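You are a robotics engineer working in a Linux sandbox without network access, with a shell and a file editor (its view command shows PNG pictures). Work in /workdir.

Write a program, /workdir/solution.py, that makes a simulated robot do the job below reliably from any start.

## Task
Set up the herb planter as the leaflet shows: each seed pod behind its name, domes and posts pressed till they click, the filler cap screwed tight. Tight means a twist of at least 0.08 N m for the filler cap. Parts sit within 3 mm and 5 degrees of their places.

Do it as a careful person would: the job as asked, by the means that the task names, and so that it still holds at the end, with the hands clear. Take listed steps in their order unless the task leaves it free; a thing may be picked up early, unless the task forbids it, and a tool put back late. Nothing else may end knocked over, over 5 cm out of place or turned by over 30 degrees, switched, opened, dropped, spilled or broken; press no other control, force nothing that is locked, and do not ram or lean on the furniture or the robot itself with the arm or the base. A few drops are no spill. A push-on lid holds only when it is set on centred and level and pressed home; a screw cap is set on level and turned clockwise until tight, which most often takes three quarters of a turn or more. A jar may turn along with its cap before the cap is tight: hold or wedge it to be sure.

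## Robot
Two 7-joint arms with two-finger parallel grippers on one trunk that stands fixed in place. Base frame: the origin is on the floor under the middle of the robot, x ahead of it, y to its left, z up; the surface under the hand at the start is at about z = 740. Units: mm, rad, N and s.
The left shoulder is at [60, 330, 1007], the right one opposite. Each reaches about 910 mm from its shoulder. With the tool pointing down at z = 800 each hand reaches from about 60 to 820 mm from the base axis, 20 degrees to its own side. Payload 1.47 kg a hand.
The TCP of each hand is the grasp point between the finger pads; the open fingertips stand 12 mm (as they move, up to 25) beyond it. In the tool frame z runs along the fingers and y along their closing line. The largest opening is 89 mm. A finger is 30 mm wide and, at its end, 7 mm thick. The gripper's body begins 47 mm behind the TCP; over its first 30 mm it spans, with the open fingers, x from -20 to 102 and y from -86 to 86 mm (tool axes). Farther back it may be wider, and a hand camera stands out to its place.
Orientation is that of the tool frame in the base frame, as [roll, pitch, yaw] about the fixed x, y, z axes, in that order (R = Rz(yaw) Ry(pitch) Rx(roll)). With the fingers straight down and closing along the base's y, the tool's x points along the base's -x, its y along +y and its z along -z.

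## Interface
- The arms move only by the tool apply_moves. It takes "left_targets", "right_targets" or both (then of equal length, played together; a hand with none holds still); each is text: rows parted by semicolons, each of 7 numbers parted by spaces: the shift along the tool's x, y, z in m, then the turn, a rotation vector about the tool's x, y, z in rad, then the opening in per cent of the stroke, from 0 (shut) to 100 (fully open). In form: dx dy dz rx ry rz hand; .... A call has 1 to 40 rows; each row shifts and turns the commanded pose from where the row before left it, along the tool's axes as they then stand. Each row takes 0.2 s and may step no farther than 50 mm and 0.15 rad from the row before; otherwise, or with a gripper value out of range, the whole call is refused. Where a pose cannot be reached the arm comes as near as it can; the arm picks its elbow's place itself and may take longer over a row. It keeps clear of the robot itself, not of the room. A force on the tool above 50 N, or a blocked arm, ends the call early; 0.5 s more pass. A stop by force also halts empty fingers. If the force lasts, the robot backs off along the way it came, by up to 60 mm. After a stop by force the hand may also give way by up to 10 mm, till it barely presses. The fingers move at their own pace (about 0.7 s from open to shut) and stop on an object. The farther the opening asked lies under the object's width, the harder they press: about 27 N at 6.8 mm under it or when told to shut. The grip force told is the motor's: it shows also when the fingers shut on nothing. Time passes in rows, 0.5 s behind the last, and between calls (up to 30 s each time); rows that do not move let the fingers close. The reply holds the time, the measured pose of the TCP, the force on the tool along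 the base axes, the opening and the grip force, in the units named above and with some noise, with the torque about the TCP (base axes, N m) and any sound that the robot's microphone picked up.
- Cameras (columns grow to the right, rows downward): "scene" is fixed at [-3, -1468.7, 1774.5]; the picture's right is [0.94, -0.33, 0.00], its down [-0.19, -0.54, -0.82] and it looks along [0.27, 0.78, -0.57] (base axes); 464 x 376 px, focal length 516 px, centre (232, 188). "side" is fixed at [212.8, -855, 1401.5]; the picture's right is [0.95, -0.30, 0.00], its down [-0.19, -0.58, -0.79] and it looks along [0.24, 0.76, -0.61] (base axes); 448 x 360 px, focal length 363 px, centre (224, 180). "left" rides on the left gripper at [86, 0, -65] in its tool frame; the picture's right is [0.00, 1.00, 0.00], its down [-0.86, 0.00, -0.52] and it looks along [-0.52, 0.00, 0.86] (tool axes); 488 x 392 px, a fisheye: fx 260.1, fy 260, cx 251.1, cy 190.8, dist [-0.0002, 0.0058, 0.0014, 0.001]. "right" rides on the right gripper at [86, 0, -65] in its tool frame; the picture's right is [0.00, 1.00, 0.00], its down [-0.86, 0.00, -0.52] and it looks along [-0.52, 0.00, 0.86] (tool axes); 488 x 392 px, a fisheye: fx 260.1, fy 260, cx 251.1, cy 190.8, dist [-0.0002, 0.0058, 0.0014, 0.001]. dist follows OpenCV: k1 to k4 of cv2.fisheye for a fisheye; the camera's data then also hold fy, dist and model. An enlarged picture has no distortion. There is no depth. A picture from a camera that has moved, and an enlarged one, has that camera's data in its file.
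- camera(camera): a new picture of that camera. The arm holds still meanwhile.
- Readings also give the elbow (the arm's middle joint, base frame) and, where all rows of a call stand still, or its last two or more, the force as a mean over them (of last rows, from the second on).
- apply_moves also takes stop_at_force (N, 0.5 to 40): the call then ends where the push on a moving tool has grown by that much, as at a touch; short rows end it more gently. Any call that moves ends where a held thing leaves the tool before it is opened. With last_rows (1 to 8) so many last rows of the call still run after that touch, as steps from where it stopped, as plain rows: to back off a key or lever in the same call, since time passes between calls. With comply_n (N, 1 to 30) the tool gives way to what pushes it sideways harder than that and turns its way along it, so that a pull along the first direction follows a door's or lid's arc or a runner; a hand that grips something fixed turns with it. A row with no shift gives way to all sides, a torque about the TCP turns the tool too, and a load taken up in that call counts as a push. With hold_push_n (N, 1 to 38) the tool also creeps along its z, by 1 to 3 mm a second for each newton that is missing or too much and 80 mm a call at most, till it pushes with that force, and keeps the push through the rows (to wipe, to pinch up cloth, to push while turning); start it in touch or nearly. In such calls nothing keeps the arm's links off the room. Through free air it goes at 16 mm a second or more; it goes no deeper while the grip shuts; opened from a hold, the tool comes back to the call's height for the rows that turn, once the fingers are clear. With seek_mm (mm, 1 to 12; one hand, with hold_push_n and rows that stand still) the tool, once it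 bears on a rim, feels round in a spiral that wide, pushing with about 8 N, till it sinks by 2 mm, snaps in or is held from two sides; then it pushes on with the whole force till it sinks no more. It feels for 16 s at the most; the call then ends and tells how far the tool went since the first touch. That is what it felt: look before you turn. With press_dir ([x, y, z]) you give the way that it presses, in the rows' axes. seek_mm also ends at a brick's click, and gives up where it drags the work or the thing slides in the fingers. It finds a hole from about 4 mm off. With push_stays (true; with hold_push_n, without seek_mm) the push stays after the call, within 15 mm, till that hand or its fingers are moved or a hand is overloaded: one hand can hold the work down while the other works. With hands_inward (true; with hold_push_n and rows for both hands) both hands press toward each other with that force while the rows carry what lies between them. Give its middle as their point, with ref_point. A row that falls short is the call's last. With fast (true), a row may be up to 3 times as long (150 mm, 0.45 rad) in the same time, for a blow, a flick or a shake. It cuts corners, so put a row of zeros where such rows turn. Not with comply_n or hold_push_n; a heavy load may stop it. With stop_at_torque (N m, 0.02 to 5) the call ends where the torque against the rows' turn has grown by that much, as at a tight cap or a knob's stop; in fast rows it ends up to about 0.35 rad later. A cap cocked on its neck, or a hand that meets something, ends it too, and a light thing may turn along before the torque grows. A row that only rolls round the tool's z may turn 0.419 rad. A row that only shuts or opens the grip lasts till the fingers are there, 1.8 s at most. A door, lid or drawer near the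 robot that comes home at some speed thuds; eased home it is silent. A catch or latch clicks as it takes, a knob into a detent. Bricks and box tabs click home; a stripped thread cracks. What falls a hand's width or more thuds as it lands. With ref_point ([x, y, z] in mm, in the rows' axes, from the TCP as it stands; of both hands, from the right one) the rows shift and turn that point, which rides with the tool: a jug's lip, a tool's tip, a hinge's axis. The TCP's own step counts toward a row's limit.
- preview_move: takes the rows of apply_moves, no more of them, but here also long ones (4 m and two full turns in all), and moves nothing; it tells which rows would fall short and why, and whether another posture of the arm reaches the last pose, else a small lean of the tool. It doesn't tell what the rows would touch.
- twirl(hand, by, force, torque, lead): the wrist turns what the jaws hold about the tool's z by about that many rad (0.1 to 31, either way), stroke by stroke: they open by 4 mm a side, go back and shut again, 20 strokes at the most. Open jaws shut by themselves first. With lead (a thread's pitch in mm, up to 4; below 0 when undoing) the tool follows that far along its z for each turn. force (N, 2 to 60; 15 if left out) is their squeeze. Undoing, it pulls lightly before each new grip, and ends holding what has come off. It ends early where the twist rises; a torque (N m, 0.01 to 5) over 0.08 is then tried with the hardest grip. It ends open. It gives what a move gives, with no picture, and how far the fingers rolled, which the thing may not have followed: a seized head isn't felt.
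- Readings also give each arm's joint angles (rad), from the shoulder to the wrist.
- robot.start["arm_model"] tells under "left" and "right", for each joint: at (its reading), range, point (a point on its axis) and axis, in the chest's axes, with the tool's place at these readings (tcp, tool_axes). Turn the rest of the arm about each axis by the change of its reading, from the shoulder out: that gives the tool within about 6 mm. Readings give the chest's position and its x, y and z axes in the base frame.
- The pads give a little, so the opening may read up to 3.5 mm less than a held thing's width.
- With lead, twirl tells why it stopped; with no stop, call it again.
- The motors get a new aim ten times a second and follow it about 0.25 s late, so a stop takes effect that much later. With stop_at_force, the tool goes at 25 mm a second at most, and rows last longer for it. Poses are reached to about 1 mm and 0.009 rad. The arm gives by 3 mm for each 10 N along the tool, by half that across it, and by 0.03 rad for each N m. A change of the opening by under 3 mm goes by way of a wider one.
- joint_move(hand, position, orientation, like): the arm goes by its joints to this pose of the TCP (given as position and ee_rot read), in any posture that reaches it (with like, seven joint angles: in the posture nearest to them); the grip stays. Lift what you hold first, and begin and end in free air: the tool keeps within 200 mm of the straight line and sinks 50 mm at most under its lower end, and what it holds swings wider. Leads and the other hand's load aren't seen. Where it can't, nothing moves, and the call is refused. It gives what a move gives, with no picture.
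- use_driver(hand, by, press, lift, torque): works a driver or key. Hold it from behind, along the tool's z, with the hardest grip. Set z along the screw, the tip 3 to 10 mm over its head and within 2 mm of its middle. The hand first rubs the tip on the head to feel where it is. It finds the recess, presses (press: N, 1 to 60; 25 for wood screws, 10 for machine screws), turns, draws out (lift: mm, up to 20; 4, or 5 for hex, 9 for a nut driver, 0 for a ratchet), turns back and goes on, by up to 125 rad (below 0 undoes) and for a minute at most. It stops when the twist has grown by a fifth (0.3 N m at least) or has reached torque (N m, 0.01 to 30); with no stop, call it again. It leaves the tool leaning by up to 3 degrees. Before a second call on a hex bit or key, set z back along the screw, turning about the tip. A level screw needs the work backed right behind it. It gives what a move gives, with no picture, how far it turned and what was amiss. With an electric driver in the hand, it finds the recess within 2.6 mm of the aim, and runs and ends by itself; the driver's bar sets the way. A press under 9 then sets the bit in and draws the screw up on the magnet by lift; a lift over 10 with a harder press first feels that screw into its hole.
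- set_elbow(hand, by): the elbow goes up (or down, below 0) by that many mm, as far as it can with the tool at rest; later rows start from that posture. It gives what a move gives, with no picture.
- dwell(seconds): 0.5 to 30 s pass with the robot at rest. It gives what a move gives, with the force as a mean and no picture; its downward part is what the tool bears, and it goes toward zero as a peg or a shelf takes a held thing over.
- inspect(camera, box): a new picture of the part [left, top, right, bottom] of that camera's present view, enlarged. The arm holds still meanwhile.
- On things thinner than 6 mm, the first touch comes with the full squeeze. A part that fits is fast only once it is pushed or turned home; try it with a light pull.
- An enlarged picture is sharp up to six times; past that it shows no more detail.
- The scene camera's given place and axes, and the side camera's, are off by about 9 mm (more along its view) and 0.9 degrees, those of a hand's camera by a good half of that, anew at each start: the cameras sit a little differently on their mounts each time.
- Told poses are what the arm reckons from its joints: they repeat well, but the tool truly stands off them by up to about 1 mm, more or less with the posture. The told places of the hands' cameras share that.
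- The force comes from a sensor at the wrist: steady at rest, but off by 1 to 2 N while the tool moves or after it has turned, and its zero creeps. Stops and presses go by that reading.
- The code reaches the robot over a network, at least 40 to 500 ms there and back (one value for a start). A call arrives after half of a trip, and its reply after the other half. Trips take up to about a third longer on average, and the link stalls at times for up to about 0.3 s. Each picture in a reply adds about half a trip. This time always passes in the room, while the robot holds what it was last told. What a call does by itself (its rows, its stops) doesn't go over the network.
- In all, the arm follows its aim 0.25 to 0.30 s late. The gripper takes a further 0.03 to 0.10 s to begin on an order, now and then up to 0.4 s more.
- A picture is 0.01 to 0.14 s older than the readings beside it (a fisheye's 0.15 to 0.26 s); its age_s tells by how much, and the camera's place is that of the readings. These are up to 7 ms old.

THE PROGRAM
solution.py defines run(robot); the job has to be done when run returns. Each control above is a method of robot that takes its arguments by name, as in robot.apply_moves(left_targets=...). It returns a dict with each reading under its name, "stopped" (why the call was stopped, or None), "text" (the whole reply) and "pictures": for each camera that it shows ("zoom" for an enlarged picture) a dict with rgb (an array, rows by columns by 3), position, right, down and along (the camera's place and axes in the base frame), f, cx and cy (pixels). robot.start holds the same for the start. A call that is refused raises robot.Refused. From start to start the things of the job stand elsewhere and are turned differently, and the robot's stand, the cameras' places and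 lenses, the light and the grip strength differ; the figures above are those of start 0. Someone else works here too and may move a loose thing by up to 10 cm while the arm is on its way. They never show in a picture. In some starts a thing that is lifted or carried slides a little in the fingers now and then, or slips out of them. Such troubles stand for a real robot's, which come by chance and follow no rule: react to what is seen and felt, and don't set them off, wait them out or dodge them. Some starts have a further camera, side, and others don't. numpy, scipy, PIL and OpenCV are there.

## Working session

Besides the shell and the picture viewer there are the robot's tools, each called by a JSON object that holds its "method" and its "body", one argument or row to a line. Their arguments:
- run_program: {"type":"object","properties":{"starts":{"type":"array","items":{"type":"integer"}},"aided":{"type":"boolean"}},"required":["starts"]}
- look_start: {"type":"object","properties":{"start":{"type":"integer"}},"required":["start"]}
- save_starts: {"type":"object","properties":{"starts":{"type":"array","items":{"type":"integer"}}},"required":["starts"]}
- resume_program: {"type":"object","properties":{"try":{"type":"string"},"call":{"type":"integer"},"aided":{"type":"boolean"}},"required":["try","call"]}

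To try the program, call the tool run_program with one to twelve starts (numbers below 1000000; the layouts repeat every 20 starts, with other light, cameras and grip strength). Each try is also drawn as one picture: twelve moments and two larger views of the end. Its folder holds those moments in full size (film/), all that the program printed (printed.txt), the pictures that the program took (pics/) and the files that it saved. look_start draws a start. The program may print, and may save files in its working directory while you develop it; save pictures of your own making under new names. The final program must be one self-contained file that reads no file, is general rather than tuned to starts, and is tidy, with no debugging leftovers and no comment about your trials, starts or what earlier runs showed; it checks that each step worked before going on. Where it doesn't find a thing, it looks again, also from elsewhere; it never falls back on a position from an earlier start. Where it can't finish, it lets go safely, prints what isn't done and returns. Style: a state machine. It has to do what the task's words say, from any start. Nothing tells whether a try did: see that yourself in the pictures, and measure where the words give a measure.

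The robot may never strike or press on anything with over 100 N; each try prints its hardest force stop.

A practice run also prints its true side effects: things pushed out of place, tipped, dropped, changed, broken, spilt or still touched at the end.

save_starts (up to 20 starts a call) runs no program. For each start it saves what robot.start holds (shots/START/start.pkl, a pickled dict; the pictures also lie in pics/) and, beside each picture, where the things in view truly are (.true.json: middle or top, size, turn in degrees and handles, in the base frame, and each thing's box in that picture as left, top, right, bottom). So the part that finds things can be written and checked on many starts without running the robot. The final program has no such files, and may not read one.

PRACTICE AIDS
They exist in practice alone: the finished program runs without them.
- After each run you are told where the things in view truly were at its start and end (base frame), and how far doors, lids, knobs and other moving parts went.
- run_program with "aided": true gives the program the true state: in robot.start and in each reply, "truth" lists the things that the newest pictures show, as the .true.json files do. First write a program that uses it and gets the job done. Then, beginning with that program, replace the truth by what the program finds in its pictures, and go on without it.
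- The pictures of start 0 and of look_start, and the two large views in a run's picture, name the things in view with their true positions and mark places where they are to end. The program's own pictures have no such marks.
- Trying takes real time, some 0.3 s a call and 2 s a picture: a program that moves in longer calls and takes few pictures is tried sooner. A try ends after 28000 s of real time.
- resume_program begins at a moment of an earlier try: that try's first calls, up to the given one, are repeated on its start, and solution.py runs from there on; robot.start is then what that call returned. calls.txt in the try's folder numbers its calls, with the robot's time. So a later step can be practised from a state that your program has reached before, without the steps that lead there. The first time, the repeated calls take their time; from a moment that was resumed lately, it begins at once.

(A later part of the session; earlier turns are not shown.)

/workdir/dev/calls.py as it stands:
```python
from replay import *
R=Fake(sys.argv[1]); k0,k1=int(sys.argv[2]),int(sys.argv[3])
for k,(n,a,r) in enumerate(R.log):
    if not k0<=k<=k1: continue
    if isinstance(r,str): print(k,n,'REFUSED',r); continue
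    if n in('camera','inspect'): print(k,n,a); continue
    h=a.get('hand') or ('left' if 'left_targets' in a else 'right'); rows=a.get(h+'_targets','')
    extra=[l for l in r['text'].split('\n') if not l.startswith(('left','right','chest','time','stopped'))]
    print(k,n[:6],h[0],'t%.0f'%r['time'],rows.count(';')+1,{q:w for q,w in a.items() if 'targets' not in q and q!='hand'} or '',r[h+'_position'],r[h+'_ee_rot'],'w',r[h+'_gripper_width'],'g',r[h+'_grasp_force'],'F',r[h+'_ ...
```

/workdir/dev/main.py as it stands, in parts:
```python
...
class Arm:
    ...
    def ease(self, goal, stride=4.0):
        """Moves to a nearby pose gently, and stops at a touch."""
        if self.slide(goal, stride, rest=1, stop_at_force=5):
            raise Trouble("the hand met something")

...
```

{"method": "run_program", "body": {
  "starts": [80,81,82,83,84,85,86,87,88,89,90,91]
}}

```text
start 80: the program ran to its end; ended at 1059 s after 436 calls; force stops 0; side effects: none; picture: runs/027_start80/film.png
truly, at the start (base frame, mm): planter tank middle [476.0, -36.0, 775.0], turned -81.0 degrees; planting deck middle [340.0, -79.0, 748.0], turned -89.0 degrees; net pot middle [347.0, 351.0, 767.0], turned -176.0 degrees; basil seed pod middle [646.0, -313.0, 772.0], turned -74.0 degrees; net pot middle [473.0, 366.0, 767.0], turned -14.0 degrees; sage seed pod middle [559.0, -279.0, 772.0], turned -101.0 degrees; net pot middle [392.0, 207.0, 767.0], turned 179.0 degrees; thyme seed pod middle [580.0, -422.0, 772.0], turned -99.0 degrees; net pot middle [739.0, 267.0, 767.0], turned 35.0 degrees; mint seed pod middle [518.0, -364.0, 772.0], turned -112.0 degrees; net pot middle [468.0, 228.0, 767.0], turned -25.0 degrees; chives seed pod middle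 [538.0, -468.0, 772.0], turned -92.0 degrees; lamp bar middle [616.0, -45.0, 750.0], turned -84.0 degrees; grow dome middle [341.0, -300.0, 755.0], turned -100.0 degrees; grow dome middle [337.0, -383.0, 755.0], turned -96.0 degrees; grow dome middle [482.0, -527.0, 755.0], turned -74.0 degrees
truly, at the end (base frame, mm): planter tank middle [476.0, -36.0, 775.0], turned -81.0 degrees; planting deck middle [456.0, -38.0, 802.0], turned -81.0 degrees; net pot middle [438.0, 82.0, 795.0], turned 114.0 degrees; basil seed pod middle [439.0, 82.0, 802.0], turned -9.0 degrees; net pot middle [447.0, 22.0, 795.0], turned -78.0 degrees; sage seed pod middle [448.0, 22.0, 802.0], turned -32.0 degrees; net pot middle [475.0, -156.0, 795.0], turned 144.0 degrees; thyme seed pod middle [456.0, -36.0, 802.0], turned -10.0 degrees; net pot middle [465.0, -96.0, 795.0], turned -32.0 degrees; mint seed pod middle [466.0, -95.0, 802.0], turned -43.0 degrees; net pot middle [456.0, -37.0, 795.0], turned -13.0 degrees; chives seed pod middle [475.0, -156.0, 802.0], turned -115.0 degrees; lamp bar middle [455.0, -39.0, 947.0], turned -81.0 degrees; grow dome middle [456.0, -37.0, 828.0], turned -32.0 degrees; grow dome middle [438.0, 82.0, 828.0], turned -12.0 degrees; grow dome middle [447.0, 22.0, 828.0], turned 25.0 degrees
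36 pick (filler cap): the fingers shut to 0 mm
145 carry (net pot): stopped in row 7 (left hand): the held thing left the tool; the commanded pose is n
436 The planter is set up.
real 1294 cpu 95 calls 437

start 81: the program ran to its end; ended at 801 s after 384 calls; force stops 0; side effects: none; picture: runs/027_start81/film.png
truly, at the start (base frame, mm): planter tank middle [520.0, 39.0, 775.0], turned -94.0 degrees; planting deck middle [391.0, 18.0, 748.0], turned -92.0 degrees; net pot middle [401.0, 259.0, 767.0], turned 44.0 degrees; basil seed pod middle [720.0, -214.0, 772.0], turned -83.0 degrees; net pot middle [400.0, 410.0, 767.0], turned -67.0 degrees; sage seed pod middle [638.0, -230.0, 772.0], turned -109.0 degrees; net pot middle [478.0, 275.0, 767.0], turned -105.0 degrees; thyme seed pod middle [669.0, -327.0, 772.0], turned -67.0 degrees; net pot middle [626.0, 434.0, 767.0], turned 122.0 degrees; mint seed pod middle [653.0, -280.0, 772.0], turned -91.0 degrees; net pot middle [499.0, 397.0, 767.0], turned -121.0 degrees; chives seed pod middle [605.0, -353.0, 772.0], turned -86.0 degrees; lamp bar middle [644.0, -4.0, 750.0], turned 92.0 degrees; grow dome middle [403.0, -194.0, 755.0], turned 83.0 degrees; grow dome middle [406.0, -271.0, 755.0], turned 0.0 degrees; grow dome middle [404.0, -393.0, 755.0], turned -72.0 degrees
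truly, at the end (base frame, mm): planter tank middle [520.0, 38.0, 775.0], turned -94.0 degrees; planting deck middle [500.0, 41.0, 802.0], turned -94.0 degrees; net pot middle [505.0, 100.0, 795.0], turned -4.0 degrees; basil seed pod middle [509.0, 161.0, 802.0], turned -29.0 degrees; net pot middle [509.0, 160.0, 795.0], turned -144.0 degrees; sage seed pod middle [505.0, 100.0, 802.0], turned 8.0 degrees; net pot middle [492.0, -80.0, 795.0], turned -110.0 degrees; thyme seed pod middle [501.0, 42.0, 802.0], turned 49.0 degrees; net pot middle [500.0, 41.0, 795.0], turned 45.0 degrees; mint seed pod middle [496.0, -19.0, 802.0], turned -36.0 degrees; net pot middle [496.0, -18.0, 795.0], turned 158.0 degrees; chives seed pod middle [492.0, -80.0, 802.0], turned -14.0 degrees; lamp bar middle [499.0, 41.0, 947.0], turned 86.0 degrees; grow dome middle [492.0, -80.0, 828.0], turned 170.0 degrees; grow dome middle [500.0, 41.0, 828.0], turned 57.0 degrees; grow dome middle [505.0, 100.0, 828.0], turned 15.0 degrees
224 find (dome): it is not where it was
384 The planter is set up.
real 1085 cpu 65 calls 385

start 82: the program ran to its end; ended at 895 s after 388 calls; force stops 0; side effects: none; picture: runs/027_start82/film.png
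truly, at the start (base frame, mm): planter tank middle [540.0, -29.0, 775.0], turned -89.0 degrees; planting deck middle [407.0, -74.0, 748.0], turned -89.0 degrees; net pot middle [569.0, 220.0, 767.0], turned 111.0 degrees; basil seed pod middle [652.0, -314.0, 772.0], turned -100.0 degrees; net pot middle [426.0, 358.0, 767.0], turned 2.0 degrees; sage seed pod middle [594.0, -300.0, 772.0], turned -5.0 degrees; net pot middle [394.0, 269.0, 767.0], turned -76.0 degrees; thyme seed pod middle [748.0, -363.0, 772.0], turned -86.0 degrees; net pot middle [641.0, 361.0, 767.0], turned -49.0 degrees; mint seed pod middle [637.0, -392.0, 772.0], turned -107.0 degrees; net pot middle [421.0, 170.0, 767.0], turned 110.0 degrees; chives seed pod middle [610.0, -450.0, 772.0], turned -95.0 degrees; lamp bar middle [648.0, -41.0, 750.0], turned -93.0 degrees; grow dome middle [425.0, -279.0, 755.0], turned 83.0 degrees; grow dome middle [426.0, -393.0, 755.0], turned -98.0 degrees; grow dome middle [425.0, -463.0, 755.0], turned -80.0 degrees
truly, at the end (base frame, mm): planter tank middle [540.0, -30.0, 775.0], turned -89.0 degrees; planting deck middle [520.0, -29.0, 802.0], turned -89.0 degrees; net pot middle [519.0, 31.0, 795.0], turned 68.0 degrees; basil seed pod middle [517.0, 91.0, 802.0], turned -40.0 degrees; net pot middle [522.0, -89.0, 795.0], turned -75.0 degrees; sage seed pod middle [520.0, 32.0, 802.0], turned 55.0 degrees; net pot middle [524.0, -149.0, 795.0], turned -92.0 degrees; thyme seed pod middle [521.0, -29.0, 802.0], turned -41.0 degrees; net pot middle [521.0, -29.0, 795.0], turned -106.0 degrees; mint seed pod middle [523.0, -88.0, 802.0], turned -45.0 degrees; net pot middle [518.0, 91.0, 795.0], turned 110.0 degrees; chives seed pod middle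 [523.0, -149.0, 802.0], turned -32.0 degrees; lamp bar middle [519.0, -29.0, 947.0], turned -89.0 degrees; grow dome middle [519.0, 31.0, 828.0], turned 130.0 degrees; grow dome middle [524.0, -149.0, 828.0], turned -22.0 degrees; grow dome middle [522.0, -89.0, 828.0], turned -79.0 degrees
388 The planter is set up.
real 1165 cpu 98 calls 389

start 83: the program ran to its end; ended at 694 s after 354 calls; force stops 0; side effects: none; picture: runs/027_start83/film.png
truly, at the start (base frame, mm): planter tank middle [555.0, -119.0, 775.0], turned -91.0 degrees; planting deck middle [439.0, -151.0, 748.0], turned -86.0 degrees; net pot middle [577.0, 293.0, 767.0], turned -2.0 degrees; basil seed pod middle [586.0, -388.0, 772.0], turned -103.0 degrees; net pot middle [466.0, 317.0, 767.0], turned 77.0 degrees; sage seed pod middle [620.0, -341.0, 772.0], turned -86.0 degrees; net pot middle [506.0, 177.0, 767.0], turned 126.0 degrees; thyme seed pod middle [768.0, -455.0, 772.0], turned -4.0 degrees; net pot middle [680.0, 338.0, 767.0], turned 25.0 degrees; mint seed pod middle [699.0, -392.0, 772.0], turned -58.0 degrees; net pot middle [747.0, 260.0, 767.0], turned -160.0 degrees; chives seed pod middle [629.0, -491.0, 772.0], turned -78.0 degrees; lamp bar middle [699.0, -103.0, 750.0], turned 94.0 degrees; grow dome middle [431.0, -378.0, 755.0], turned -91.0 degrees; grow dome middle [456.0, -446.0, 755.0], turned 13.0 degrees; grow dome middle [520.0, -576.0, 755.0], turned -82.0 degrees
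truly, at the end (base frame, mm): planter tank middle [555.0, -119.0, 775.0], turned -91.0 degrees; planting deck middle [535.0, -119.0, 802.0], turned -91.0 degrees; net pot middle [535.0, -180.0, 795.0], turned -60.0 degrees; basil seed pod middle [538.0, 0.0, 802.0], turned -61.0 degrees; net pot middle [537.0, -59.0, 795.0], turned 11.0 degrees; sage seed pod middle [538.0, -59.0, 802.0], turned 3.0 degrees; net pot middle [536.0, -119.0, 795.0], turned 69.0 degrees; thyme seed pod middle [536.0, -118.0, 802.0], turned 70.0 degrees; net pot middle [538.0, 0.0, 795.0], turned -33.0 degrees; mint seed pod middle [535.0, -179.0, 802.0], turned 3.0 degrees; net pot middle [535.0, -240.0, 795.0], turned -164.0 degrees; chives seed pod middle [535.0, -240.0, 802.0], turned -108.0 degrees; lamp bar middle [535.0, -118.0, 947.0], turned 89.0 degrees; grow dome middle [536.0, -119.0, 828.0], turned -32.0 degrees; grow dome middle [537.0, -59.0, 828.0], turned 102.0 degrees; grow dome middle [538.0, 0.0, 828.0], turned 8.0 degrees
354 The planter is set up.
real 973 cpu 44 calls 355

start 84: the program ran to its end; ended at 910 s after 385 calls; force stops 0; side effects: none; picture: runs/027_start84/film.png
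truly, at the start (base frame, mm): planter tank middle [519.0, -118.0, 775.0], turned -95.0 degrees; planting deck middle [391.0, -77.0, 748.0], turned -86.0 degrees; net pot middle [322.0, 257.0, 767.0], turned 101.0 degrees; basil seed pod middle [715.0, -368.0, 772.0], turned 81.0 degrees; net pot middle [421.0, 237.0, 767.0], turned -50.0 degrees; sage seed pod middle [598.0, -350.0, 772.0], turned -86.0 degrees; net pot middle [445.0, 126.0, 767.0], turned 0.0 degrees; thyme seed pod middle [661.0, -438.0, 772.0], turned 40.0 degrees; net pot middle [538.0, 157.0, 767.0], turned -167.0 degrees; mint seed pod middle [584.0, -421.0, 772.0], turned -91.0 degrees; net pot middle [782.0, 257.0, 767.0], turned 154.0 degrees; chives seed pod middle [664.0, -493.0, 772.0], turned -54.0 degrees; lamp bar middle [641.0, -105.0, 750.0], turned -89.0 degrees; grow dome middle [388.0, -369.0, 755.0], turned -96.0 degrees; grow dome middle [447.0, -436.0, 755.0], turned -93.0 degrees; grow dome middle [380.0, -531.0, 755.0], turned -62.0 degrees
truly, at the end (base frame, mm): planter tank middle [519.0, -119.0, 775.0], turned -95.0 degrees; planting deck middle [499.0, -117.0, 802.0], turned -95.0 degrees; net pot middle [504.0, -57.0, 795.0], turned 51.0 degrees; basil seed pod middle [510.0, 4.0, 802.0], turned 134.0 degrees; net pot middle [500.0, -118.0, 795.0], turned -102.0 degrees; sage seed pod middle [504.0, -56.0, 802.0], turned -22.0 degrees; net pot middle [509.0, 3.0, 795.0], turned 12.0 degrees; thyme seed pod middle [499.0, -118.0, 802.0], turned 139.0 degrees; net pot middle [495.0, -176.0, 795.0], turned 63.0 degrees; mint seed pod middle [495.0, -176.0, 802.0], turned -23.0 degrees; net pot middle [490.0, -237.0, 795.0], turned 98.0 degrees; chives seed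 pod middle [490.0, -238.0, 802.0], turned 33.0 degrees; lamp bar middle [498.0, -116.0, 947.0], turned -95.0 degrees; grow dome middle [495.0, -176.0, 828.0], turned -41.0 degrees; grow dome middle [500.0, -118.0, 828.0], turned -113.0 degrees; grow dome middle [509.0, 3.0, 828.0], turned 68.0 degrees
224 find (dome): it is not where it was
385 The planter is set up.
real 1163 cpu 63 calls 386

start 85: the program ran to its end; ended at 1705 s after 736 calls; force stops 0; side effects: none; picture: runs/027_start85/film.png
truly, at the start (base frame, mm): planter tank middle [559.0, -65.0, 775.0], turned -89.0 degrees; planting deck middle [434.0, -91.0, 748.0], turned -89.0 degrees; net pot middle [444.0, 187.0, 767.0], turned 139.0 degrees; basil seed pod middle [771.0, -319.0, 772.0], turned -72.0 degrees; net pot middle [471.0, 265.0, 767.0], turned -85.0 degrees; sage seed pod middle [683.0, -305.0, 772.0], turned -100.0 degrees; net pot middle [803.0, 299.0, 767.0], turned -39.0 degrees; thyme seed pod middle [800.0, -370.0, 772.0], turned -152.0 degrees; net pot middle [552.0, 264.0, 767.0], turned -179.0 degrees; mint seed pod middle [730.0, -367.0, 772.0], turned 2.0 degrees; net pot middle [561.0, 189.0, 767.0], turned -104.0 degrees; chives seed pod middle [656.0, -355.0, 772.0], turned -71.0 degrees; lamp bar middle [714.0, -79.0, 750.0], turned -95.0 degrees; grow dome middle [451.0, -316.0, 755.0], turned -92.0 degrees; grow dome middle [460.0, -383.0, 755.0], turned -90.0 degrees; grow dome middle [440.0, -464.0, 755.0], turned 42.0 degrees
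truly, at the end (base frame, mm): planter tank middle [560.0, -65.0, 775.0], turned -89.0 degrees; planting deck middle [540.0, -66.0, 802.0], turned -89.0 degrees; net pot middle [538.0, 55.0, 795.0], turned 137.0 degrees; basil seed pod middle [538.0, 55.0, 802.0], turned -14.0 degrees; net pot middle [539.0, -5.0, 795.0], turned -133.0 degrees; sage seed pod middle [539.0, -6.0, 802.0], turned -55.0 degrees; net pot middle [543.0, -185.0, 795.0], turned -41.0 degrees; thyme seed pod middle [542.0, -66.0, 802.0], turned -84.0 degrees; net pot middle [541.0, -66.0, 795.0], turned 120.0 degrees; mint seed pod middle [542.0, -126.0, 802.0], turned 64.0 degrees; net pot middle [542.0, -125.0, 795.0], turned -147.0 degrees; chives seed pod middle [544.0, -184.0, 802.0], turned -12.0 degrees; lamp bar middle [714.0, -79.0, 750.0], turned -95.0 degrees; grow dome middle [542.0, -125.0, 828.0], turned -31.0 degrees; grow dome middle [541.0, -66.0, 828.0], turned -104.0 degrees; grow dome middle [538.0, 55.0, 828.0], turned 117.0 degrees
333 press (post): it did not click
348 press (post): it did not click
368 press (post): it did not click
388 press (post): it did not click
449 choose: not found: post
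504 choose: not found: post
560 choose: not found: post
619 choose: not found: post
676 choose: not found: post
733 choose: not found: post
736 Not done: post, lamp bar
real 2166 cpu 287 calls 737

start 86: the program ran to its end; ended at 785 s after 361 calls; force stops 0; side effects: none; picture: runs/027_start86/film.png
truly, at the start (base frame, mm): planter tank middle [431.0, -18.0, 775.0], turned -84.0 degrees; planting deck middle [309.0, -46.0, 748.0], turned -92.0 degrees; net pot middle [373.0, 245.0, 767.0], turned -69.0 degrees; basil seed pod middle [645.0, -275.0, 772.0], turned -119.0 degrees; net pot middle [469.0, 296.0, 767.0], turned -91.0 degrees; sage seed pod middle [527.0, -249.0, 772.0], turned -70.0 degrees; net pot middle [479.0, 459.0, 767.0], turned -9.0 degrees; thyme seed pod middle [617.0, -344.0, 772.0], turned -107.0 degrees; net pot middle [555.0, 370.0, 767.0], turned 91.0 degrees; mint seed pod middle [564.0, -304.0, 772.0], turned -105.0 degrees; net pot middle [732.0, 257.0, 767.0], turned 79.0 degrees; chives seed pod middle [504.0, -412.0, 772.0], turned -17.0 degrees; lamp bar middle [587.0, -13.0, 750.0], turned -89.0 degrees; grow dome middle [314.0, -265.0, 755.0], turned -87.0 degrees; grow dome middle [363.0, -343.0, 755.0], turned -110.0 degrees; grow dome middle [372.0, -433.0, 755.0], turned -23.0 degrees
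truly, at the end (base frame, mm): planter tank middle [432.0, -18.0, 775.0], turned -84.0 degrees; planting deck middle [411.0, -19.0, 802.0], turned -84.0 degrees; net pot middle [400.0, 101.0, 795.0], turned -49.0 degrees; basil seed pod middle [400.0, 101.0, 802.0], turned -42.0 degrees; net pot middle [412.0, -19.0, 795.0], turned 171.0 degrees; sage seed pod middle [407.0, 41.0, 802.0], turned -18.0 degrees; net pot middle [406.0, 41.0, 795.0], turned -105.0 degrees; thyme seed pod middle [412.0, -19.0, 802.0], turned -40.0 degrees; net pot middle [418.0, -78.0, 795.0], turned 77.0 degrees; mint seed pod middle [418.0, -78.0, 802.0], turned -40.0 degrees; net pot middle [424.0, -139.0, 795.0], turned 84.0 degrees; chives seed pod middle [424.0, -139.0, 802.0], turned 78.0 degrees; lamp bar middle [410.0, -20.0, 947.0], turned -84.0 degrees; grow dome middle [400.0, 101.0, 828.0], turned -22.0 degrees; grow dome middle [412.0, -19.0, 828.0], turned -44.0 degrees; grow dome middle [418.0, -78.0, 828.0], turned 58.0 degrees
361 The planter is set up.
real 1077 cpu 44 calls 362

start 87: the program ran to its end; ended at 800 s after 397 calls; force stops 0; side effects: none; picture: runs/027_start87/film.png
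truly, at the start (base frame, mm): planter tank middle [521.0, -5.0, 775.0], turned -93.0 degrees; planting deck middle [395.0, -30.0, 748.0], turned -96.0 degrees; net pot middle [399.0, 270.0, 767.0], turned -63.0 degrees; basil seed pod middle [666.0, -230.0, 772.0], turned -98.0 degrees; net pot middle [597.0, 380.0, 767.0], turned 58.0 degrees; sage seed pod middle [582.0, -232.0, 772.0], turned -72.0 degrees; net pot middle [776.0, 235.0, 767.0], turned 169.0 degrees; thyme seed pod middle [716.0, -286.0, 772.0], turned -114.0 degrees; net pot middle [485.0, 451.0, 767.0], turned -19.0 degrees; mint seed pod middle [583.0, -284.0, 772.0], turned -100.0 degrees; net pot middle [558.0, 249.0, 767.0], turned 82.0 degrees; chives seed pod middle [609.0, -353.0, 772.0], turned -107.0 degrees; lamp bar middle [641.0, -3.0, 750.0], turned -88.0 degrees; grow dome middle [381.0, -269.0, 755.0], turned -5.0 degrees; grow dome middle [413.0, -341.0, 755.0], turned -79.0 degrees; grow dome middle [426.0, -466.0, 755.0], turned -72.0 degrees
truly, at the end (base frame, mm): planter tank middle [520.0, -5.0, 775.0], turned -93.0 degrees; planting deck middle [500.0, -4.0, 802.0], turned -93.0 degrees; net pot middle [504.0, 57.0, 795.0], turned -50.0 degrees; basil seed pod middle [507.0, 116.0, 802.0], turned -73.0 degrees; net pot middle [500.0, -3.0, 795.0], turned -4.0 degrees; sage seed pod middle [504.0, 58.0, 802.0], turned -60.0 degrees; net pot middle [494.0, -123.0, 795.0], turned 86.0 degrees; thyme seed pod middle [500.0, -4.0, 802.0], turned -57.0 degrees; net pot middle [506.0, 117.0, 795.0], turned -99.0 degrees; mint seed pod middle [497.0, -64.0, 802.0], turned -44.0 degrees; net pot middle [497.0, -64.0, 795.0], turned 65.0 degrees; chives seed pod middle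 [495.0, -123.0, 802.0], turned -33.0 degrees; lamp bar middle [499.0, -4.0, 947.0], turned -93.0 degrees; grow dome middle [506.0, 117.0, 828.0], turned 52.0 degrees; grow dome middle [504.0, 57.0, 828.0], turned -7.0 degrees; grow dome middle [500.0, -3.0, 828.0], turned 5.0 degrees
87 find (net pot): it is not where it was
397 The planter is set up.
real 1144 cpu 67 calls 398

start 88: the program ran to its end; ended at 781 s after 365 calls; force stops 0; side effects: none; picture: runs/027_start88/film.png
truly, at the start (base frame, mm): planter tank middle [435.0, -5.0, 775.0], turned -83.0 degrees; planting deck middle [280.0, 29.0, 748.0], turned -92.0 degrees; net pot middle [472.0, 401.0, 767.0], turned 32.0 degrees; basil seed pod middle [575.0, -274.0, 772.0], turned -94.0 degrees; net pot middle [521.0, 272.0, 767.0], turned 35.0 degrees; sage seed pod middle [472.0, -257.0, 772.0], turned -60.0 degrees; net pot middle [415.0, 300.0, 767.0], turned 149.0 degrees; thyme seed pod middle [562.0, -365.0, 772.0], turned 12.0 degrees; net pot middle [328.0, 300.0, 767.0], turned -88.0 degrees; mint seed pod middle [495.0, -324.0, 772.0], turned -101.0 degrees; net pot middle [337.0, 400.0, 767.0], turned 71.0 degrees; chives seed pod middle [507.0, -377.0, 772.0], turned -92.0 degrees; lamp bar middle [565.0, -51.0, 750.0], turned -94.0 degrees; grow dome middle [284.0, -179.0, 755.0], turned 68.0 degrees; grow dome middle [322.0, -306.0, 755.0], turned -69.0 degrees; grow dome middle [338.0, -435.0, 755.0], turned -84.0 degrees
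truly, at the end (base frame, mm): planter tank middle [435.0, -5.0, 775.0], turned -83.0 degrees; planting deck middle [415.0, -7.0, 802.0], turned -83.0 degrees; net pot middle [415.0, -6.0, 795.0], turned -51.0 degrees; basil seed pod middle [401.0, 113.0, 802.0], turned -42.0 degrees; net pot middle [431.0, -125.0, 795.0], turned 30.0 degrees; sage seed pod middle [409.0, 53.0, 802.0], turned -12.0 degrees; net pot middle [408.0, 53.0, 795.0], turned 76.0 degrees; thyme seed pod middle [415.0, -5.0, 802.0], turned 79.0 degrees; net pot middle [423.0, -66.0, 795.0], turned -156.0 degrees; mint seed pod middle [422.0, -65.0, 802.0], turned -109.0 degrees; net pot middle [401.0, 113.0, 795.0], turned 4.0 degrees; chives seed pod middle [430.0, -125.0, 802.0], turned -41.0 degrees; lamp bar middle [414.0, -8.0, 947.0], turned -83.0 degrees; grow dome middle [408.0, 53.0, 828.0], turned 60.0 degrees; grow dome middle [415.0, -6.0, 828.0], turned -4.0 degrees; grow dome middle [423.0, -66.0, 828.0], turned -2.0 degrees
365 The planter is set up.
real 1065 cpu 47 calls 366

start 89: the program ran to its end; ended at 775 s after 388 calls; force stops 0; side effects: none; picture: runs/027_start89/film.png
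truly, at the start (base frame, mm): planter tank middle [432.0, -59.0, 775.0], turned -88.0 degrees; planting deck middle [281.0, -103.0, 748.0], turned -96.0 degrees; net pot middle [281.0, 224.0, 767.0], turned -63.0 degrees; basil seed pod middle [554.0, -303.0, 772.0], turned 173.0 degrees; net pot middle [299.0, 136.0, 767.0], turned -83.0 degrees; sage seed pod middle [509.0, -298.0, 772.0], turned -99.0 degrees; net pot middle [367.0, 218.0, 767.0], turned -104.0 degrees; thyme seed pod middle [570.0, -416.0, 772.0], turned -52.0 degrees; net pot middle [334.0, 378.0, 767.0], turned -52.0 degrees; mint seed pod middle [569.0, -361.0, 772.0], turned -30.0 degrees; net pot middle [614.0, 230.0, 767.0], turned 21.0 degrees; chives seed pod middle [513.0, -380.0, 772.0], turned -95.0 degrees; lamp bar middle [545.0, -79.0, 750.0], turned -92.0 degrees; grow dome middle [268.0, -306.0, 755.0], turned -81.0 degrees; grow dome middle [301.0, -382.0, 755.0], turned -84.0 degrees; grow dome middle [278.0, -468.0, 755.0], turned -69.0 degrees
truly, at the end (base frame, mm): planter tank middle [432.0, -59.0, 775.0], turned -88.0 degrees; planting deck middle [412.0, -59.0, 802.0], turned -88.0 degrees; net pot middle [411.0, 3.0, 795.0], turned -111.0 degrees; basil seed pod middle [409.0, 62.0, 802.0], turned -112.0 degrees; net pot middle [416.0, -180.0, 795.0], turned -98.0 degrees; sage seed pod middle [411.0, 2.0, 802.0], turned -39.0 degrees; net pot middle [409.0, 62.0, 795.0], turned -87.0 degrees; thyme seed pod middle [413.0, -57.0, 802.0], turned 27.0 degrees; net pot middle [414.0, -118.0, 795.0], turned -144.0 degrees; mint seed pod middle [414.0, -117.0, 802.0], turned -31.0 degrees; net pot middle [413.0, -58.0, 795.0], turned -37.0 degrees; chives seed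 pod middle [416.0, -179.0, 802.0], turned -20.0 degrees; lamp bar middle [412.0, -59.0, 947.0], turned -88.0 degrees; grow dome middle [416.0, -180.0, 828.0], turned -88.0 degrees; grow dome middle [411.0, 3.0, 828.0], turned -10.0 degrees; grow dome middle [409.0, 62.0, 828.0], turned 37.0 degrees
61 pick (deck): the hand met something
388 The planter is set up.
real 1090 cpu 49 calls 389

start 90: the program ran to its end; ended at 908 s after 392 calls; force stops 0; side effects: none; picture: runs/027_start90/film.png
truly, at the start (base frame, mm): planter tank middle [420.0, -117.0, 775.0], turned -90.0 degrees; planting deck middle [301.0, -96.0, 748.0], turned 85.0 degrees; net pot middle [356.0, 250.0, 767.0], turned -179.0 degrees; basil seed pod middle [576.0, -348.0, 772.0], turned -118.0 degrees; net pot middle [616.0, 93.0, 767.0], turned -20.0 degrees; sage seed pod middle [427.0, -354.0, 772.0], turned -61.0 degrees; net pot middle [452.0, 312.0, 767.0], turned -101.0 degrees; thyme seed pod middle [491.0, -336.0, 772.0], turned -84.0 degrees; net pot middle [371.0, 156.0, 767.0], turned -113.0 degrees; mint seed pod middle [574.0, -417.0, 772.0], turned -58.0 degrees; net pot middle [472.0, 214.0, 767.0], turned 145.0 degrees; chives seed pod middle [475.0, -396.0, 772.0], turned -96.0 degrees; lamp bar middle [531.0, -79.0, 750.0], turned -92.0 degrees; grow dome middle [270.0, -359.0, 755.0], turned -89.0 degrees; grow dome middle [304.0, -436.0, 755.0], turned -93.0 degrees; grow dome middle [275.0, -501.0, 755.0], turned -90.0 degrees
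truly, at the end (base frame, mm): planter tank middle [420.0, -117.0, 775.0], turned -90.0 degrees; planting deck middle [400.0, -118.0, 802.0], turned 90.0 degrees; net pot middle [401.0, -57.0, 795.0], turned 120.0 degrees; basil seed pod middle [402.0, 3.0, 802.0], turned -47.0 degrees; net pot middle [401.0, -177.0, 795.0], turned -67.0 degrees; sage seed pod middle [401.0, -57.0, 802.0], turned 1.0 degrees; net pot middle [401.0, -118.0, 795.0], turned 177.0 degrees; thyme seed pod middle [401.0, -119.0, 802.0], turned 4.0 degrees; net pot middle [402.0, 2.0, 795.0], turned -102.0 degrees; mint seed pod middle [401.0, -178.0, 802.0], turned 18.0 degrees; net pot middle [401.0, -239.0, 795.0], turned 153.0 degrees; chives seed pod middle [401.0, -239.0, 802.0], turned -35.0 degrees; lamp bar middle [399.0, -117.0, 947.0], turned -90.0 degrees; grow dome middle [401.0, -239.0, 828.0], turned -74.0 degrees; grow dome middle [401.0, -177.0, 828.0], turned -3.0 degrees; grow dome middle [401.0, -118.0, 828.0], turned -90.0 degrees
392 The planter is set up.
real 1187 cpu 99 calls 393

start 91: the program ran to its end; ended at 764 s after 356 calls; force stops 0; side effects: none; picture: runs/027_start91/film.png
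truly, at the start (base frame, mm): planter tank middle [441.0, -97.0, 775.0], turned -92.0 degrees; planting deck middle [304.0, -136.0, 748.0], turned -101.0 degrees; net pot middle [291.0, 102.0, 767.0], turned 67.0 degrees; basil seed pod middle [569.0, -389.0, 772.0], turned 160.0 degrees; net pot middle [688.0, 247.0, 767.0], turned -144.0 degrees; sage seed pod middle [463.0, -339.0, 772.0], turned 116.0 degrees; net pot middle [443.0, 265.0, 767.0], turned -140.0 degrees; thyme seed pod middle [599.0, -449.0, 772.0], turned -99.0 degrees; net pot middle [451.0, 174.0, 767.0], turned 137.0 degrees; mint seed pod middle [486.0, -425.0, 772.0], turned -92.0 degrees; net pot middle [544.0, 329.0, 767.0], turned 95.0 degrees; chives seed pod middle [524.0, -472.0, 772.0], turned -106.0 degrees; lamp bar middle [577.0, -143.0, 750.0], turned 86.0 degrees; grow dome middle [302.0, -359.0, 755.0], turned 68.0 degrees; grow dome middle [308.0, -443.0, 755.0], turned -70.0 degrees; grow dome middle [333.0, -525.0, 755.0], turned -78.0 degrees
truly, at the end (base frame, mm): planter tank middle [442.0, -97.0, 775.0], turned -92.0 degrees; planting deck middle [421.0, -96.0, 802.0], turned -92.0 degrees; net pot middle [425.0, 25.0, 795.0], turned 77.0 degrees; basil seed pod middle [425.0, 24.0, 802.0], turned -125.0 degrees; net pot middle [420.0, -155.0, 795.0], turned 153.0 degrees; sage seed pod middle [424.0, -36.0, 802.0], turned 176.0 degrees; net pot middle [423.0, -96.0, 795.0], turned 159.0 degrees; thyme seed pod middle [422.0, -96.0, 802.0], turned -25.0 degrees; net pot middle [419.0, -215.0, 795.0], turned 135.0 degrees; mint seed pod middle [421.0, -156.0, 802.0], turned -20.0 degrees; net pot middle [424.0, -35.0, 795.0], turned 19.0 degrees; chives seed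 pod middle [419.0, -215.0, 802.0], turned -49.0 degrees; lamp bar middle [420.0, -95.0, 947.0], turned 88.0 degrees; grow dome middle [423.0, -96.0, 828.0], turned 126.0 degrees; grow dome middle [425.0, 25.0, 828.0], turned 34.0 degrees; grow dome middle [424.0, -35.0, 828.0], turned 11.0 degrees
356 The planter is set up.
real 1043 cpu 44 calls 357
```

```bash
cd /workdir/dev && export OMP_NUM_THREADS=1; python calls.py 027_start85 308 396 | grep -v "camera\|inspect" | cut -c1-215 | sed 's/stopped in row/row/; s/(left hand)//; s/(right hand)//; s/the force on the tool changed by as much as/FORCE/; s/stop_at_force/sf/'; python calls.py 027_start89 56 64 | cut -c1-215
```

```text
308 apply_ l t610 4 {'sf': 5} [698.9, 291.4, 955.6] [-3.14, -0.302, 0.038] w 29.7 g 0.2 F [0.0, 0.0, 0.1] Tz 0.0  
309 apply_ l t611 2  [698.8, 291.4, 955.6] [-3.14, -0.302, 0.038] w 29.7 g 0.0 F [0.1, 0.1, 0.0] Tz 0.0  
310 apply_ l t614 14 {'sf': 5} [699.6, 292.0, 904.9] [-3.14, -0.302, 0.038] w 29.7 g 0.1 F [-0.2, 0.0, 0.2] Tz 0.0  
311 apply_ l t616 2  [699.6, 292.0, 905.0] [-3.14, -0.302, 0.038] w 16.1 g 27.7 F [-0.3, -0.3, 0.4] Tz 0.01  
312 apply_ l t617 4  [700.2, 291.9, 972.9] [-3.14, -0.302, 0.038] w 16.1 g 28.5 F [-0.3, 0.4, -0.7] Tz -0.02  
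313 apply_ l t623 26  [542.6, -233.5, 989.7] [-3.141, -0.303, -1.023] w 16.1 g 28.0 F [-0.4, 0.0, -0.8] Tz 0.02  
316 apply_ l t625 4  [540.2, -234.0, 964.2] [-3.141, -0.302, -1.023] w 16.1 g 27.4 F [0.0, 0.2, -0.5] Tz 0.0  
317 apply_ l t632 29 {'sf': 25} [540.5, -235.0, 931.6] [-3.14, -0.303, -1.023] w 16.1 g 27.6 F [-4.8, 5.0, 9.7] Tz 0.01  ['heard: snap']
318 apply_ l t633 2  [540.4, -234.9, 931.6] [-3.14, -0.303, -1.023] w 25.5 g 0.2 F [0.2, -0.1, 0.4] Tz 0.0  
319 apply_ l t635 6  [541.2, -234.9, 991.8] [-3.14, -0.303, -1.023] w 25.5 g 0.0 F [-0.1, 0.1, 0.0] Tz 0.0  
321 apply_ l t639 17  [706.2, 235.6, 968.1] [3.138, 0.002, -0.224] w 29.7 g 0.0 F [-0.2, 0.0, 0.2] Tz -0.01  
323 apply_ l t641 4 {'sf': 5} [705.2, 234.7, 951.8] [3.138, 0.0, -0.232] w 29.7 g 0.0 F [-0.1, -0.1, -0.2] Tz 0.0  
324 apply_ l t642 2  [705.3, 234.8, 952.1] [3.138, 0.0, -0.232] w 29.7 g 0.1 F [0.3, 0.0, -0.3] Tz 0.0  
325 apply_ l t646 14 {'sf': 5} [705.1, 235.5, 901.5] [3.138, 0.0, -0.232] w 29.7 g 0.1 F [-0.4, -0.2, 0.2] Tz 0.0  
326 apply_ l t647 2  [705.0, 235.4, 901.4] [-3.136, 0.0, -0.232] w 16.1 g 28.0 F [-0.4, 0.1, 0.1] Tz 0.0  
327 apply_ l t648 4  [705.2, 235.5, 968.5] [-3.136, 0.002, -0.232] w 16.1 g 27.6 F [-0.3, -0.3, -0.7] Tz 0.0  
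328 apply_ l t651 11  [534.5, 106.3, 984.5] [-3.136, -0.002, -1.025] w 16.1 g 27.5 F [0.2, 0.0, -0.6] Tz 0.0  
331 apply_ l t653 4  [535.2, 106.0, 960.2] [-3.131, -0.007, -1.025] w 16.1 g 27.5 F [0.0, 0.0, -0.5] Tz 0.0  
332 apply_ l t660 29 {'sf': 25} [538.3, 103.0, 931.6] [-3.127, -0.021, -1.026] w 15.6 g 28.1 F [-2.4, -0.4, 18.4] Tz 0.01  
333 apply_ l t663 13 {'sf': 38} [538.9, 103.1, 929.5] [-3.128, -0.026, -1.03] w 15.6 g 27.7 F [-2.8, -1.7, 35.1] Tz 0.0  
334 dwell r t664 1 {'seconds': 1.0} [330.1, -579.5, 1082.4] [3.136, 0.0, 0.944] w 56.1 g 0.1 F [-0.1, -0.3, 0.0] Tz 0.01  
335 dwell r t666 1 {'seconds': 1.0} [330.1, -579.5, 1082.4] [3.136, 0.0, 0.944] w 56.1 g 0.0 F [-0.3, -0.3, -0.1] Tz 0.0  
336 apply_ l t668 5 {'sf': 15} [533.6, 108.4, 947.4] [-3.141, 0.003, -1.028] w 15.6 g 27.9 F [-0.3, 0.1, -0.6] Tz 0.0  
337 apply_ r t673 20  [560.0, -315.0, 1003.3] [3.135, 0.188, -1.429] w 88.9 g 0.0 F [-0.5, -0.4, -0.4] Tz -0.01  
339 apply_ r t676 9  [442.0, -271.3, 1005.6] [3.138, 0.192, -2.428] w 88.9 g 0.1 F [-0.1, -0.4, 0.2] Tz 0.06  
341 apply_ r t684 27  [330.7, -580.4, 1079.7] [-3.14, 0.0, 0.942] w 88.9 g 0.0 F [-0.2, -0.4, -0.3] Tz 0.0  
342 joint_ r t685 1 {'position': [330.0, -580.0, 1080.0], 'like': [0.1, -0.5, -0.7, 2.1, -0.3, 1.5, -1.4], 'orientation': [3.141592653589793, 2.220446049250313e-16, 0.9415926535897929]} [329.7, -579.9, 1080.0] [3.14
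343 apply_ l t686 4  [535.0, 105.6, 985.2] [-3.135, -0.007, -1.028] w 15.6 g 28.1 F [-0.2, 0.1, -0.6] Tz 0.0  
346 apply_ l t688 4  [534.0, 106.8, 960.6] [-3.138, -0.066, -1.028] w 15.6 g 27.8 F [-0.4, -0.2, -0.5] Tz 0.01  
347 apply_ l t695 29 {'sf': 25} [534.1, 107.1, 917.9] [-3.138, -0.068, -1.028] w 15.6 g 28.2 F [-0.7, 2.1, -0.1] Tz 0.0  
348 apply_ l t696 4 {'sf': 38} [534.1, 106.8, 915.1] [-3.136, -0.066, -1.028] w 15.6 g 27.6 F [-0.7, 2.9, 0.0] Tz 0.0  
349 dwell r t698 1 {'seconds': 1.0} [329.8, -580.0, 1080.1] [3.14, 0.0, 0.942] w 88.9 g 0.1 F [-0.2, -0.2, 0.1] Tz 0.0  
350 dwell r t699 1 {'seconds': 1.0} [329.8, -579.9, 1080.1] [3.14, 0.0, 0.942] w 88.9 g 0.0 F [0.0, -0.3, 0.1] Tz 0.01  
351 apply_ l t702 5 {'sf': 15} [533.9, 106.4, 960.3] [-3.14, -0.077, -1.028] w 15.6 g 27.8 F [0.0, 0.0, -0.2] Tz 0.0  
352 apply_ r t706 17  [610.5, -296.2, 1005.6] [3.138, 0.192, -1.007] w 88.9 g 0.0 F [-0.5, -0.4, -0.2] Tz -0.01  
354 apply_ r t709 9  [486.2, -304.5, 1005.5] [3.138, 0.196, -2.009] w 88.9 g 0.1 F [-0.5, -0.5, 0.0] Tz 0.03  
356 apply_ r t717 24  [329.9, -580.5, 1080.0] [3.141, 0.002, 0.943] w 88.9 g 0.2 F [0.0, -0.1, -0.2] Tz 0.0  
357 joint_ r t718 1 {'position': [330.0, -580.0, 1080.0], 'like': [0.1, -0.5, -0.7, 2.1, -0.3, 1.5, -1.4], 'orientation': [3.141592653589793, 2.220446049250313e-16, 0.9415926535897929]} [330.2, -580.2, 1079.6] [3.14
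358 apply_ l t720 4  [534.9, 106.1, 984.9] [-3.131, -0.073, -1.028] w 15.6 g 27.8 F [0.3, -0.2, -0.4] Tz 0.0  
361 apply_ l t722 5  [535.0, 105.9, 952.1] [-3.136, -0.066, -1.019] w 15.6 g 27.6 F [0.3, 0.3, 0.0] Tz -0.01  
362 apply_ l t728 29 {'sf': 25} [536.6, 105.0, 929.8] [-3.14, -0.059, -1.019] w 15.6 g 27.9 F [0.3, 0.0, 0.6] Tz 0.0 row 27 : FORCE  
363 apply_ l t730 8  [535.1, 105.7, 977.3] [-3.138, -0.061, -1.019] w 15.6 g 28.3 F [0.4, -0.4, -0.5] Tz -0.01  
366 apply_ l t732 4  [535.0, 106.0, 952.1] [-3.135, -0.066, -1.028] w 15.6 g 27.3 F [0.2, 0.2, -0.5] Tz 0.0  
367 apply_ l t738 29 {'sf': 25} [534.8, 106.7, 910.6] [-3.136, -0.063, -1.028] w 15.6 g 28.2 F [-1.6, 0.3, -0.7] Tz 0.0  
368 apply_ l t740 4 {'sf': 38} [535.0, 106.1, 906.4] [-3.138, -0.061, -1.028] w 15.6 g 27.8 F [-1.2, 0.8, 0.1] Tz 0.0  
369 dwell r t741 1 {'seconds': 1.0} [330.1, -580.3, 1079.8] [3.141, 0.003, 0.943] w 88.9 g 0.0 F [-0.3, -0.2, 0.0] Tz 0.01  
370 dwell r t743 1 {'seconds': 1.0} [330.1, -580.3, 1079.8] [3.141, 0.003, 0.943] w 88.9 g 0.1 F [-0.2, -0.5, 0.0] Tz 0.0  
371 apply_ l t745 5 {'sf': 15} [534.7, 106.1, 952.2] [-3.133, -0.068, -1.028] w 15.6 g 27.9 F [-0.1, -0.1, -0.7] Tz 0.0  
372 apply_ r t750 20  [556.3, -315.0, 1005.9] [-3.14, 0.195, -1.459] w 88.9 g 0.1 F [-0.4, -0.3, 0.1] Tz -0.01  
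374 apply_ r t753 9  [439.4, -268.0, 1004.7] [-3.14, 0.194, -2.454] w 88.9 g 0.0 F [-0.2, -0.4, 0.4] Tz 0.06  
376 apply_ r t760 27  [329.9, -580.3, 1080.4] [-3.136, 0.0, 0.939] w 88.9 g 0.1 F [-0.4, -0.5, 0.2] Tz 0.0  
377 joint_ r t762 1 {'position': [330.0, -580.0, 1080.0], 'like': [0.1, -0.5, -0.7, 2.1, -0.3, 1.5, -1.4], 'orientation': [3.141592653589793, 2.220446049250313e-16, 0.9415926535897929]} [329.5, -580.1, 1079.9] [3.14
378 apply_ l t763 4  [535.4, 105.8, 977.3] [-3.135, -0.068, -1.028] w 15.6 g 27.9 F [-0.3, 0.1, -1.0] Tz 0.0  
381 apply_ l t765 4  [535.1, 104.7, 951.4] [-3.134, -0.066, -1.028] w 15.6 g 27.7 F [-0.3, 0.4, -0.3] Tz 0.0  
382 apply_ l t771 29 {'sf': 25} [535.8, 104.7, 929.8] [-3.138, -0.063, -1.028] w 15.6 g 28.0 F [0.5, 0.0, -0.1] Tz 0.0 row 27 : FORCE  
383 apply_ l t773 8  [534.8, 105.3, 977.1] [-3.138, -0.063, -1.028] w 15.6 g 28.4 F [0.1, -0.4, -1.1] Tz 0.01  
386 apply_ l t775 4  [534.9, 105.9, 951.7] [-3.135, -0.068, -1.028] w 15.6 g 27.6 F [0.1, -0.4, -0.9] Tz 0.0  
387 apply_ l t782 29 {'sf': 25} [534.8, 106.4, 910.0] [-3.137, -0.065, -1.028] w 15.6 g 27.9 F [-0.9, 0.3, -0.4] Tz 0.0  
388 apply_ l t783 4 {'sf': 38} [535.2, 106.3, 906.2] [-3.138, -0.063, -1.028] w 15.6 g 27.8 F [-1.6, 0.6, 0.4] Tz 0.0  
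389 dwell r t785 1 {'seconds': 1.0} [329.4, -580.2, 1080.0] [3.14, 0.0, 0.942] w 88.9 g 0.0 F [0.0, -0.2, 0.0] Tz 0.01  
390 dwell r t786 1 {'seconds': 1.0} [329.4, -580.2, 1080.0] [3.14, 0.0, 0.942] w 88.9 g 0.1 F [0.0, -0.2, -0.1] Tz 0.01  
391 apply_ l t789 5 {'sf': 15} [534.9, 106.5, 951.3] [-3.135, -0.068, -1.028] w 15.6 g 27.8 F [-0.1, -0.3, -0.5] Tz 0.0  
392 apply_ l t792 11  [620.1, 349.5, 958.3] [-3.131, -0.07, -0.237] w 15.6 g 28.2 F [0.2, 0.4, -0.5] Tz 0.0  
393 apply_ l t796 19 {'sf': 4} [619.8, 349.7, 887.9] [-3.131, -0.07, -0.237] w 15.6 g 27.7 F [-0.3, -0.4, 0.1] Tz 0.01  
394 apply_ l t798 2  [619.6, 349.5, 888.0] [-3.135, -0.066, -0.234] w 25.5 g 0.1 F [0.1, -0.4, -0.1] Tz 0.0  
395 apply_ l t799 4  [619.2, 349.5, 956.3] [-3.135, -0.066, -0.234] w 25.5 g 0.1 F [-0.1, -0.4, -0.4] Tz 0.0  
396 apply_ l t803 17  [468.5, 7.5, 1056.8] [-3.138, -0.363, -2.073] w 88.9 g 0.1 F [-0.3, -0.2, 0.0] Tz 0.01  
56 apply_ r t166 14  [330.3, -580.2, 1079.9] [3.14, 0.0, 0.942] w 43.6 g 0.0 F [0.0, -0.4, -0.2] Tz 0.02  
57 apply_ l t170 20  [280.7, -103.1, 836.4] [-3.138, 0.002, -1.677] w 72.0 g 0.1 F [0.1, -0.7, -0.4] Tz 0.0  
58 camera {'camera': 'left'}
59 apply_ l t173 8 {'stop_at_force': 5} [280.9, -102.9, 781.7] [-3.138, 0.002, -1.677] w 72.0 g 0.0 F [-0.1, -0.2, 0.2] Tz 0.0  
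60 apply_ l t174 2  [280.9, -102.9, 781.8] [-3.138, 0.002, -1.677] w 72.0 g 0.0 F [0.0, -0.1, 0.1] Tz 0.0  
61 apply_ l t176 5 {'stop_at_force': 5} [281.3, -103.4, 773.6] [-3.133, 0.0, -1.675] w 72.0 g 0.0 F [-0.4, 0.2, 0.9] Tz 0.0 stopped in row 5 (left hand): the force on the tool changed by as much as w 
62 dwell r t178 1 {'seconds': 1.0} [330.2, -580.3, 1080.1] [3.14, 0.0, 0.942] w 43.6 g 0.0 F [0.0, 0.0, -0.2] Tz 0.01  
63 dwell r t179 1 {'seconds': 1.0} [330.2, -580.3, 1080.1] [3.14, 0.0, 0.942] w 43.6 g 0.1 F [0.1, 0.0, -0.3] Tz 0.02  
64 apply_ l t180 2  [281.4, -103.4, 773.7] [-3.135, 0.0, -1.675] w 80.0 g 0.1 F [-0.2, 0.1, 0.0] Tz 0.0  
```

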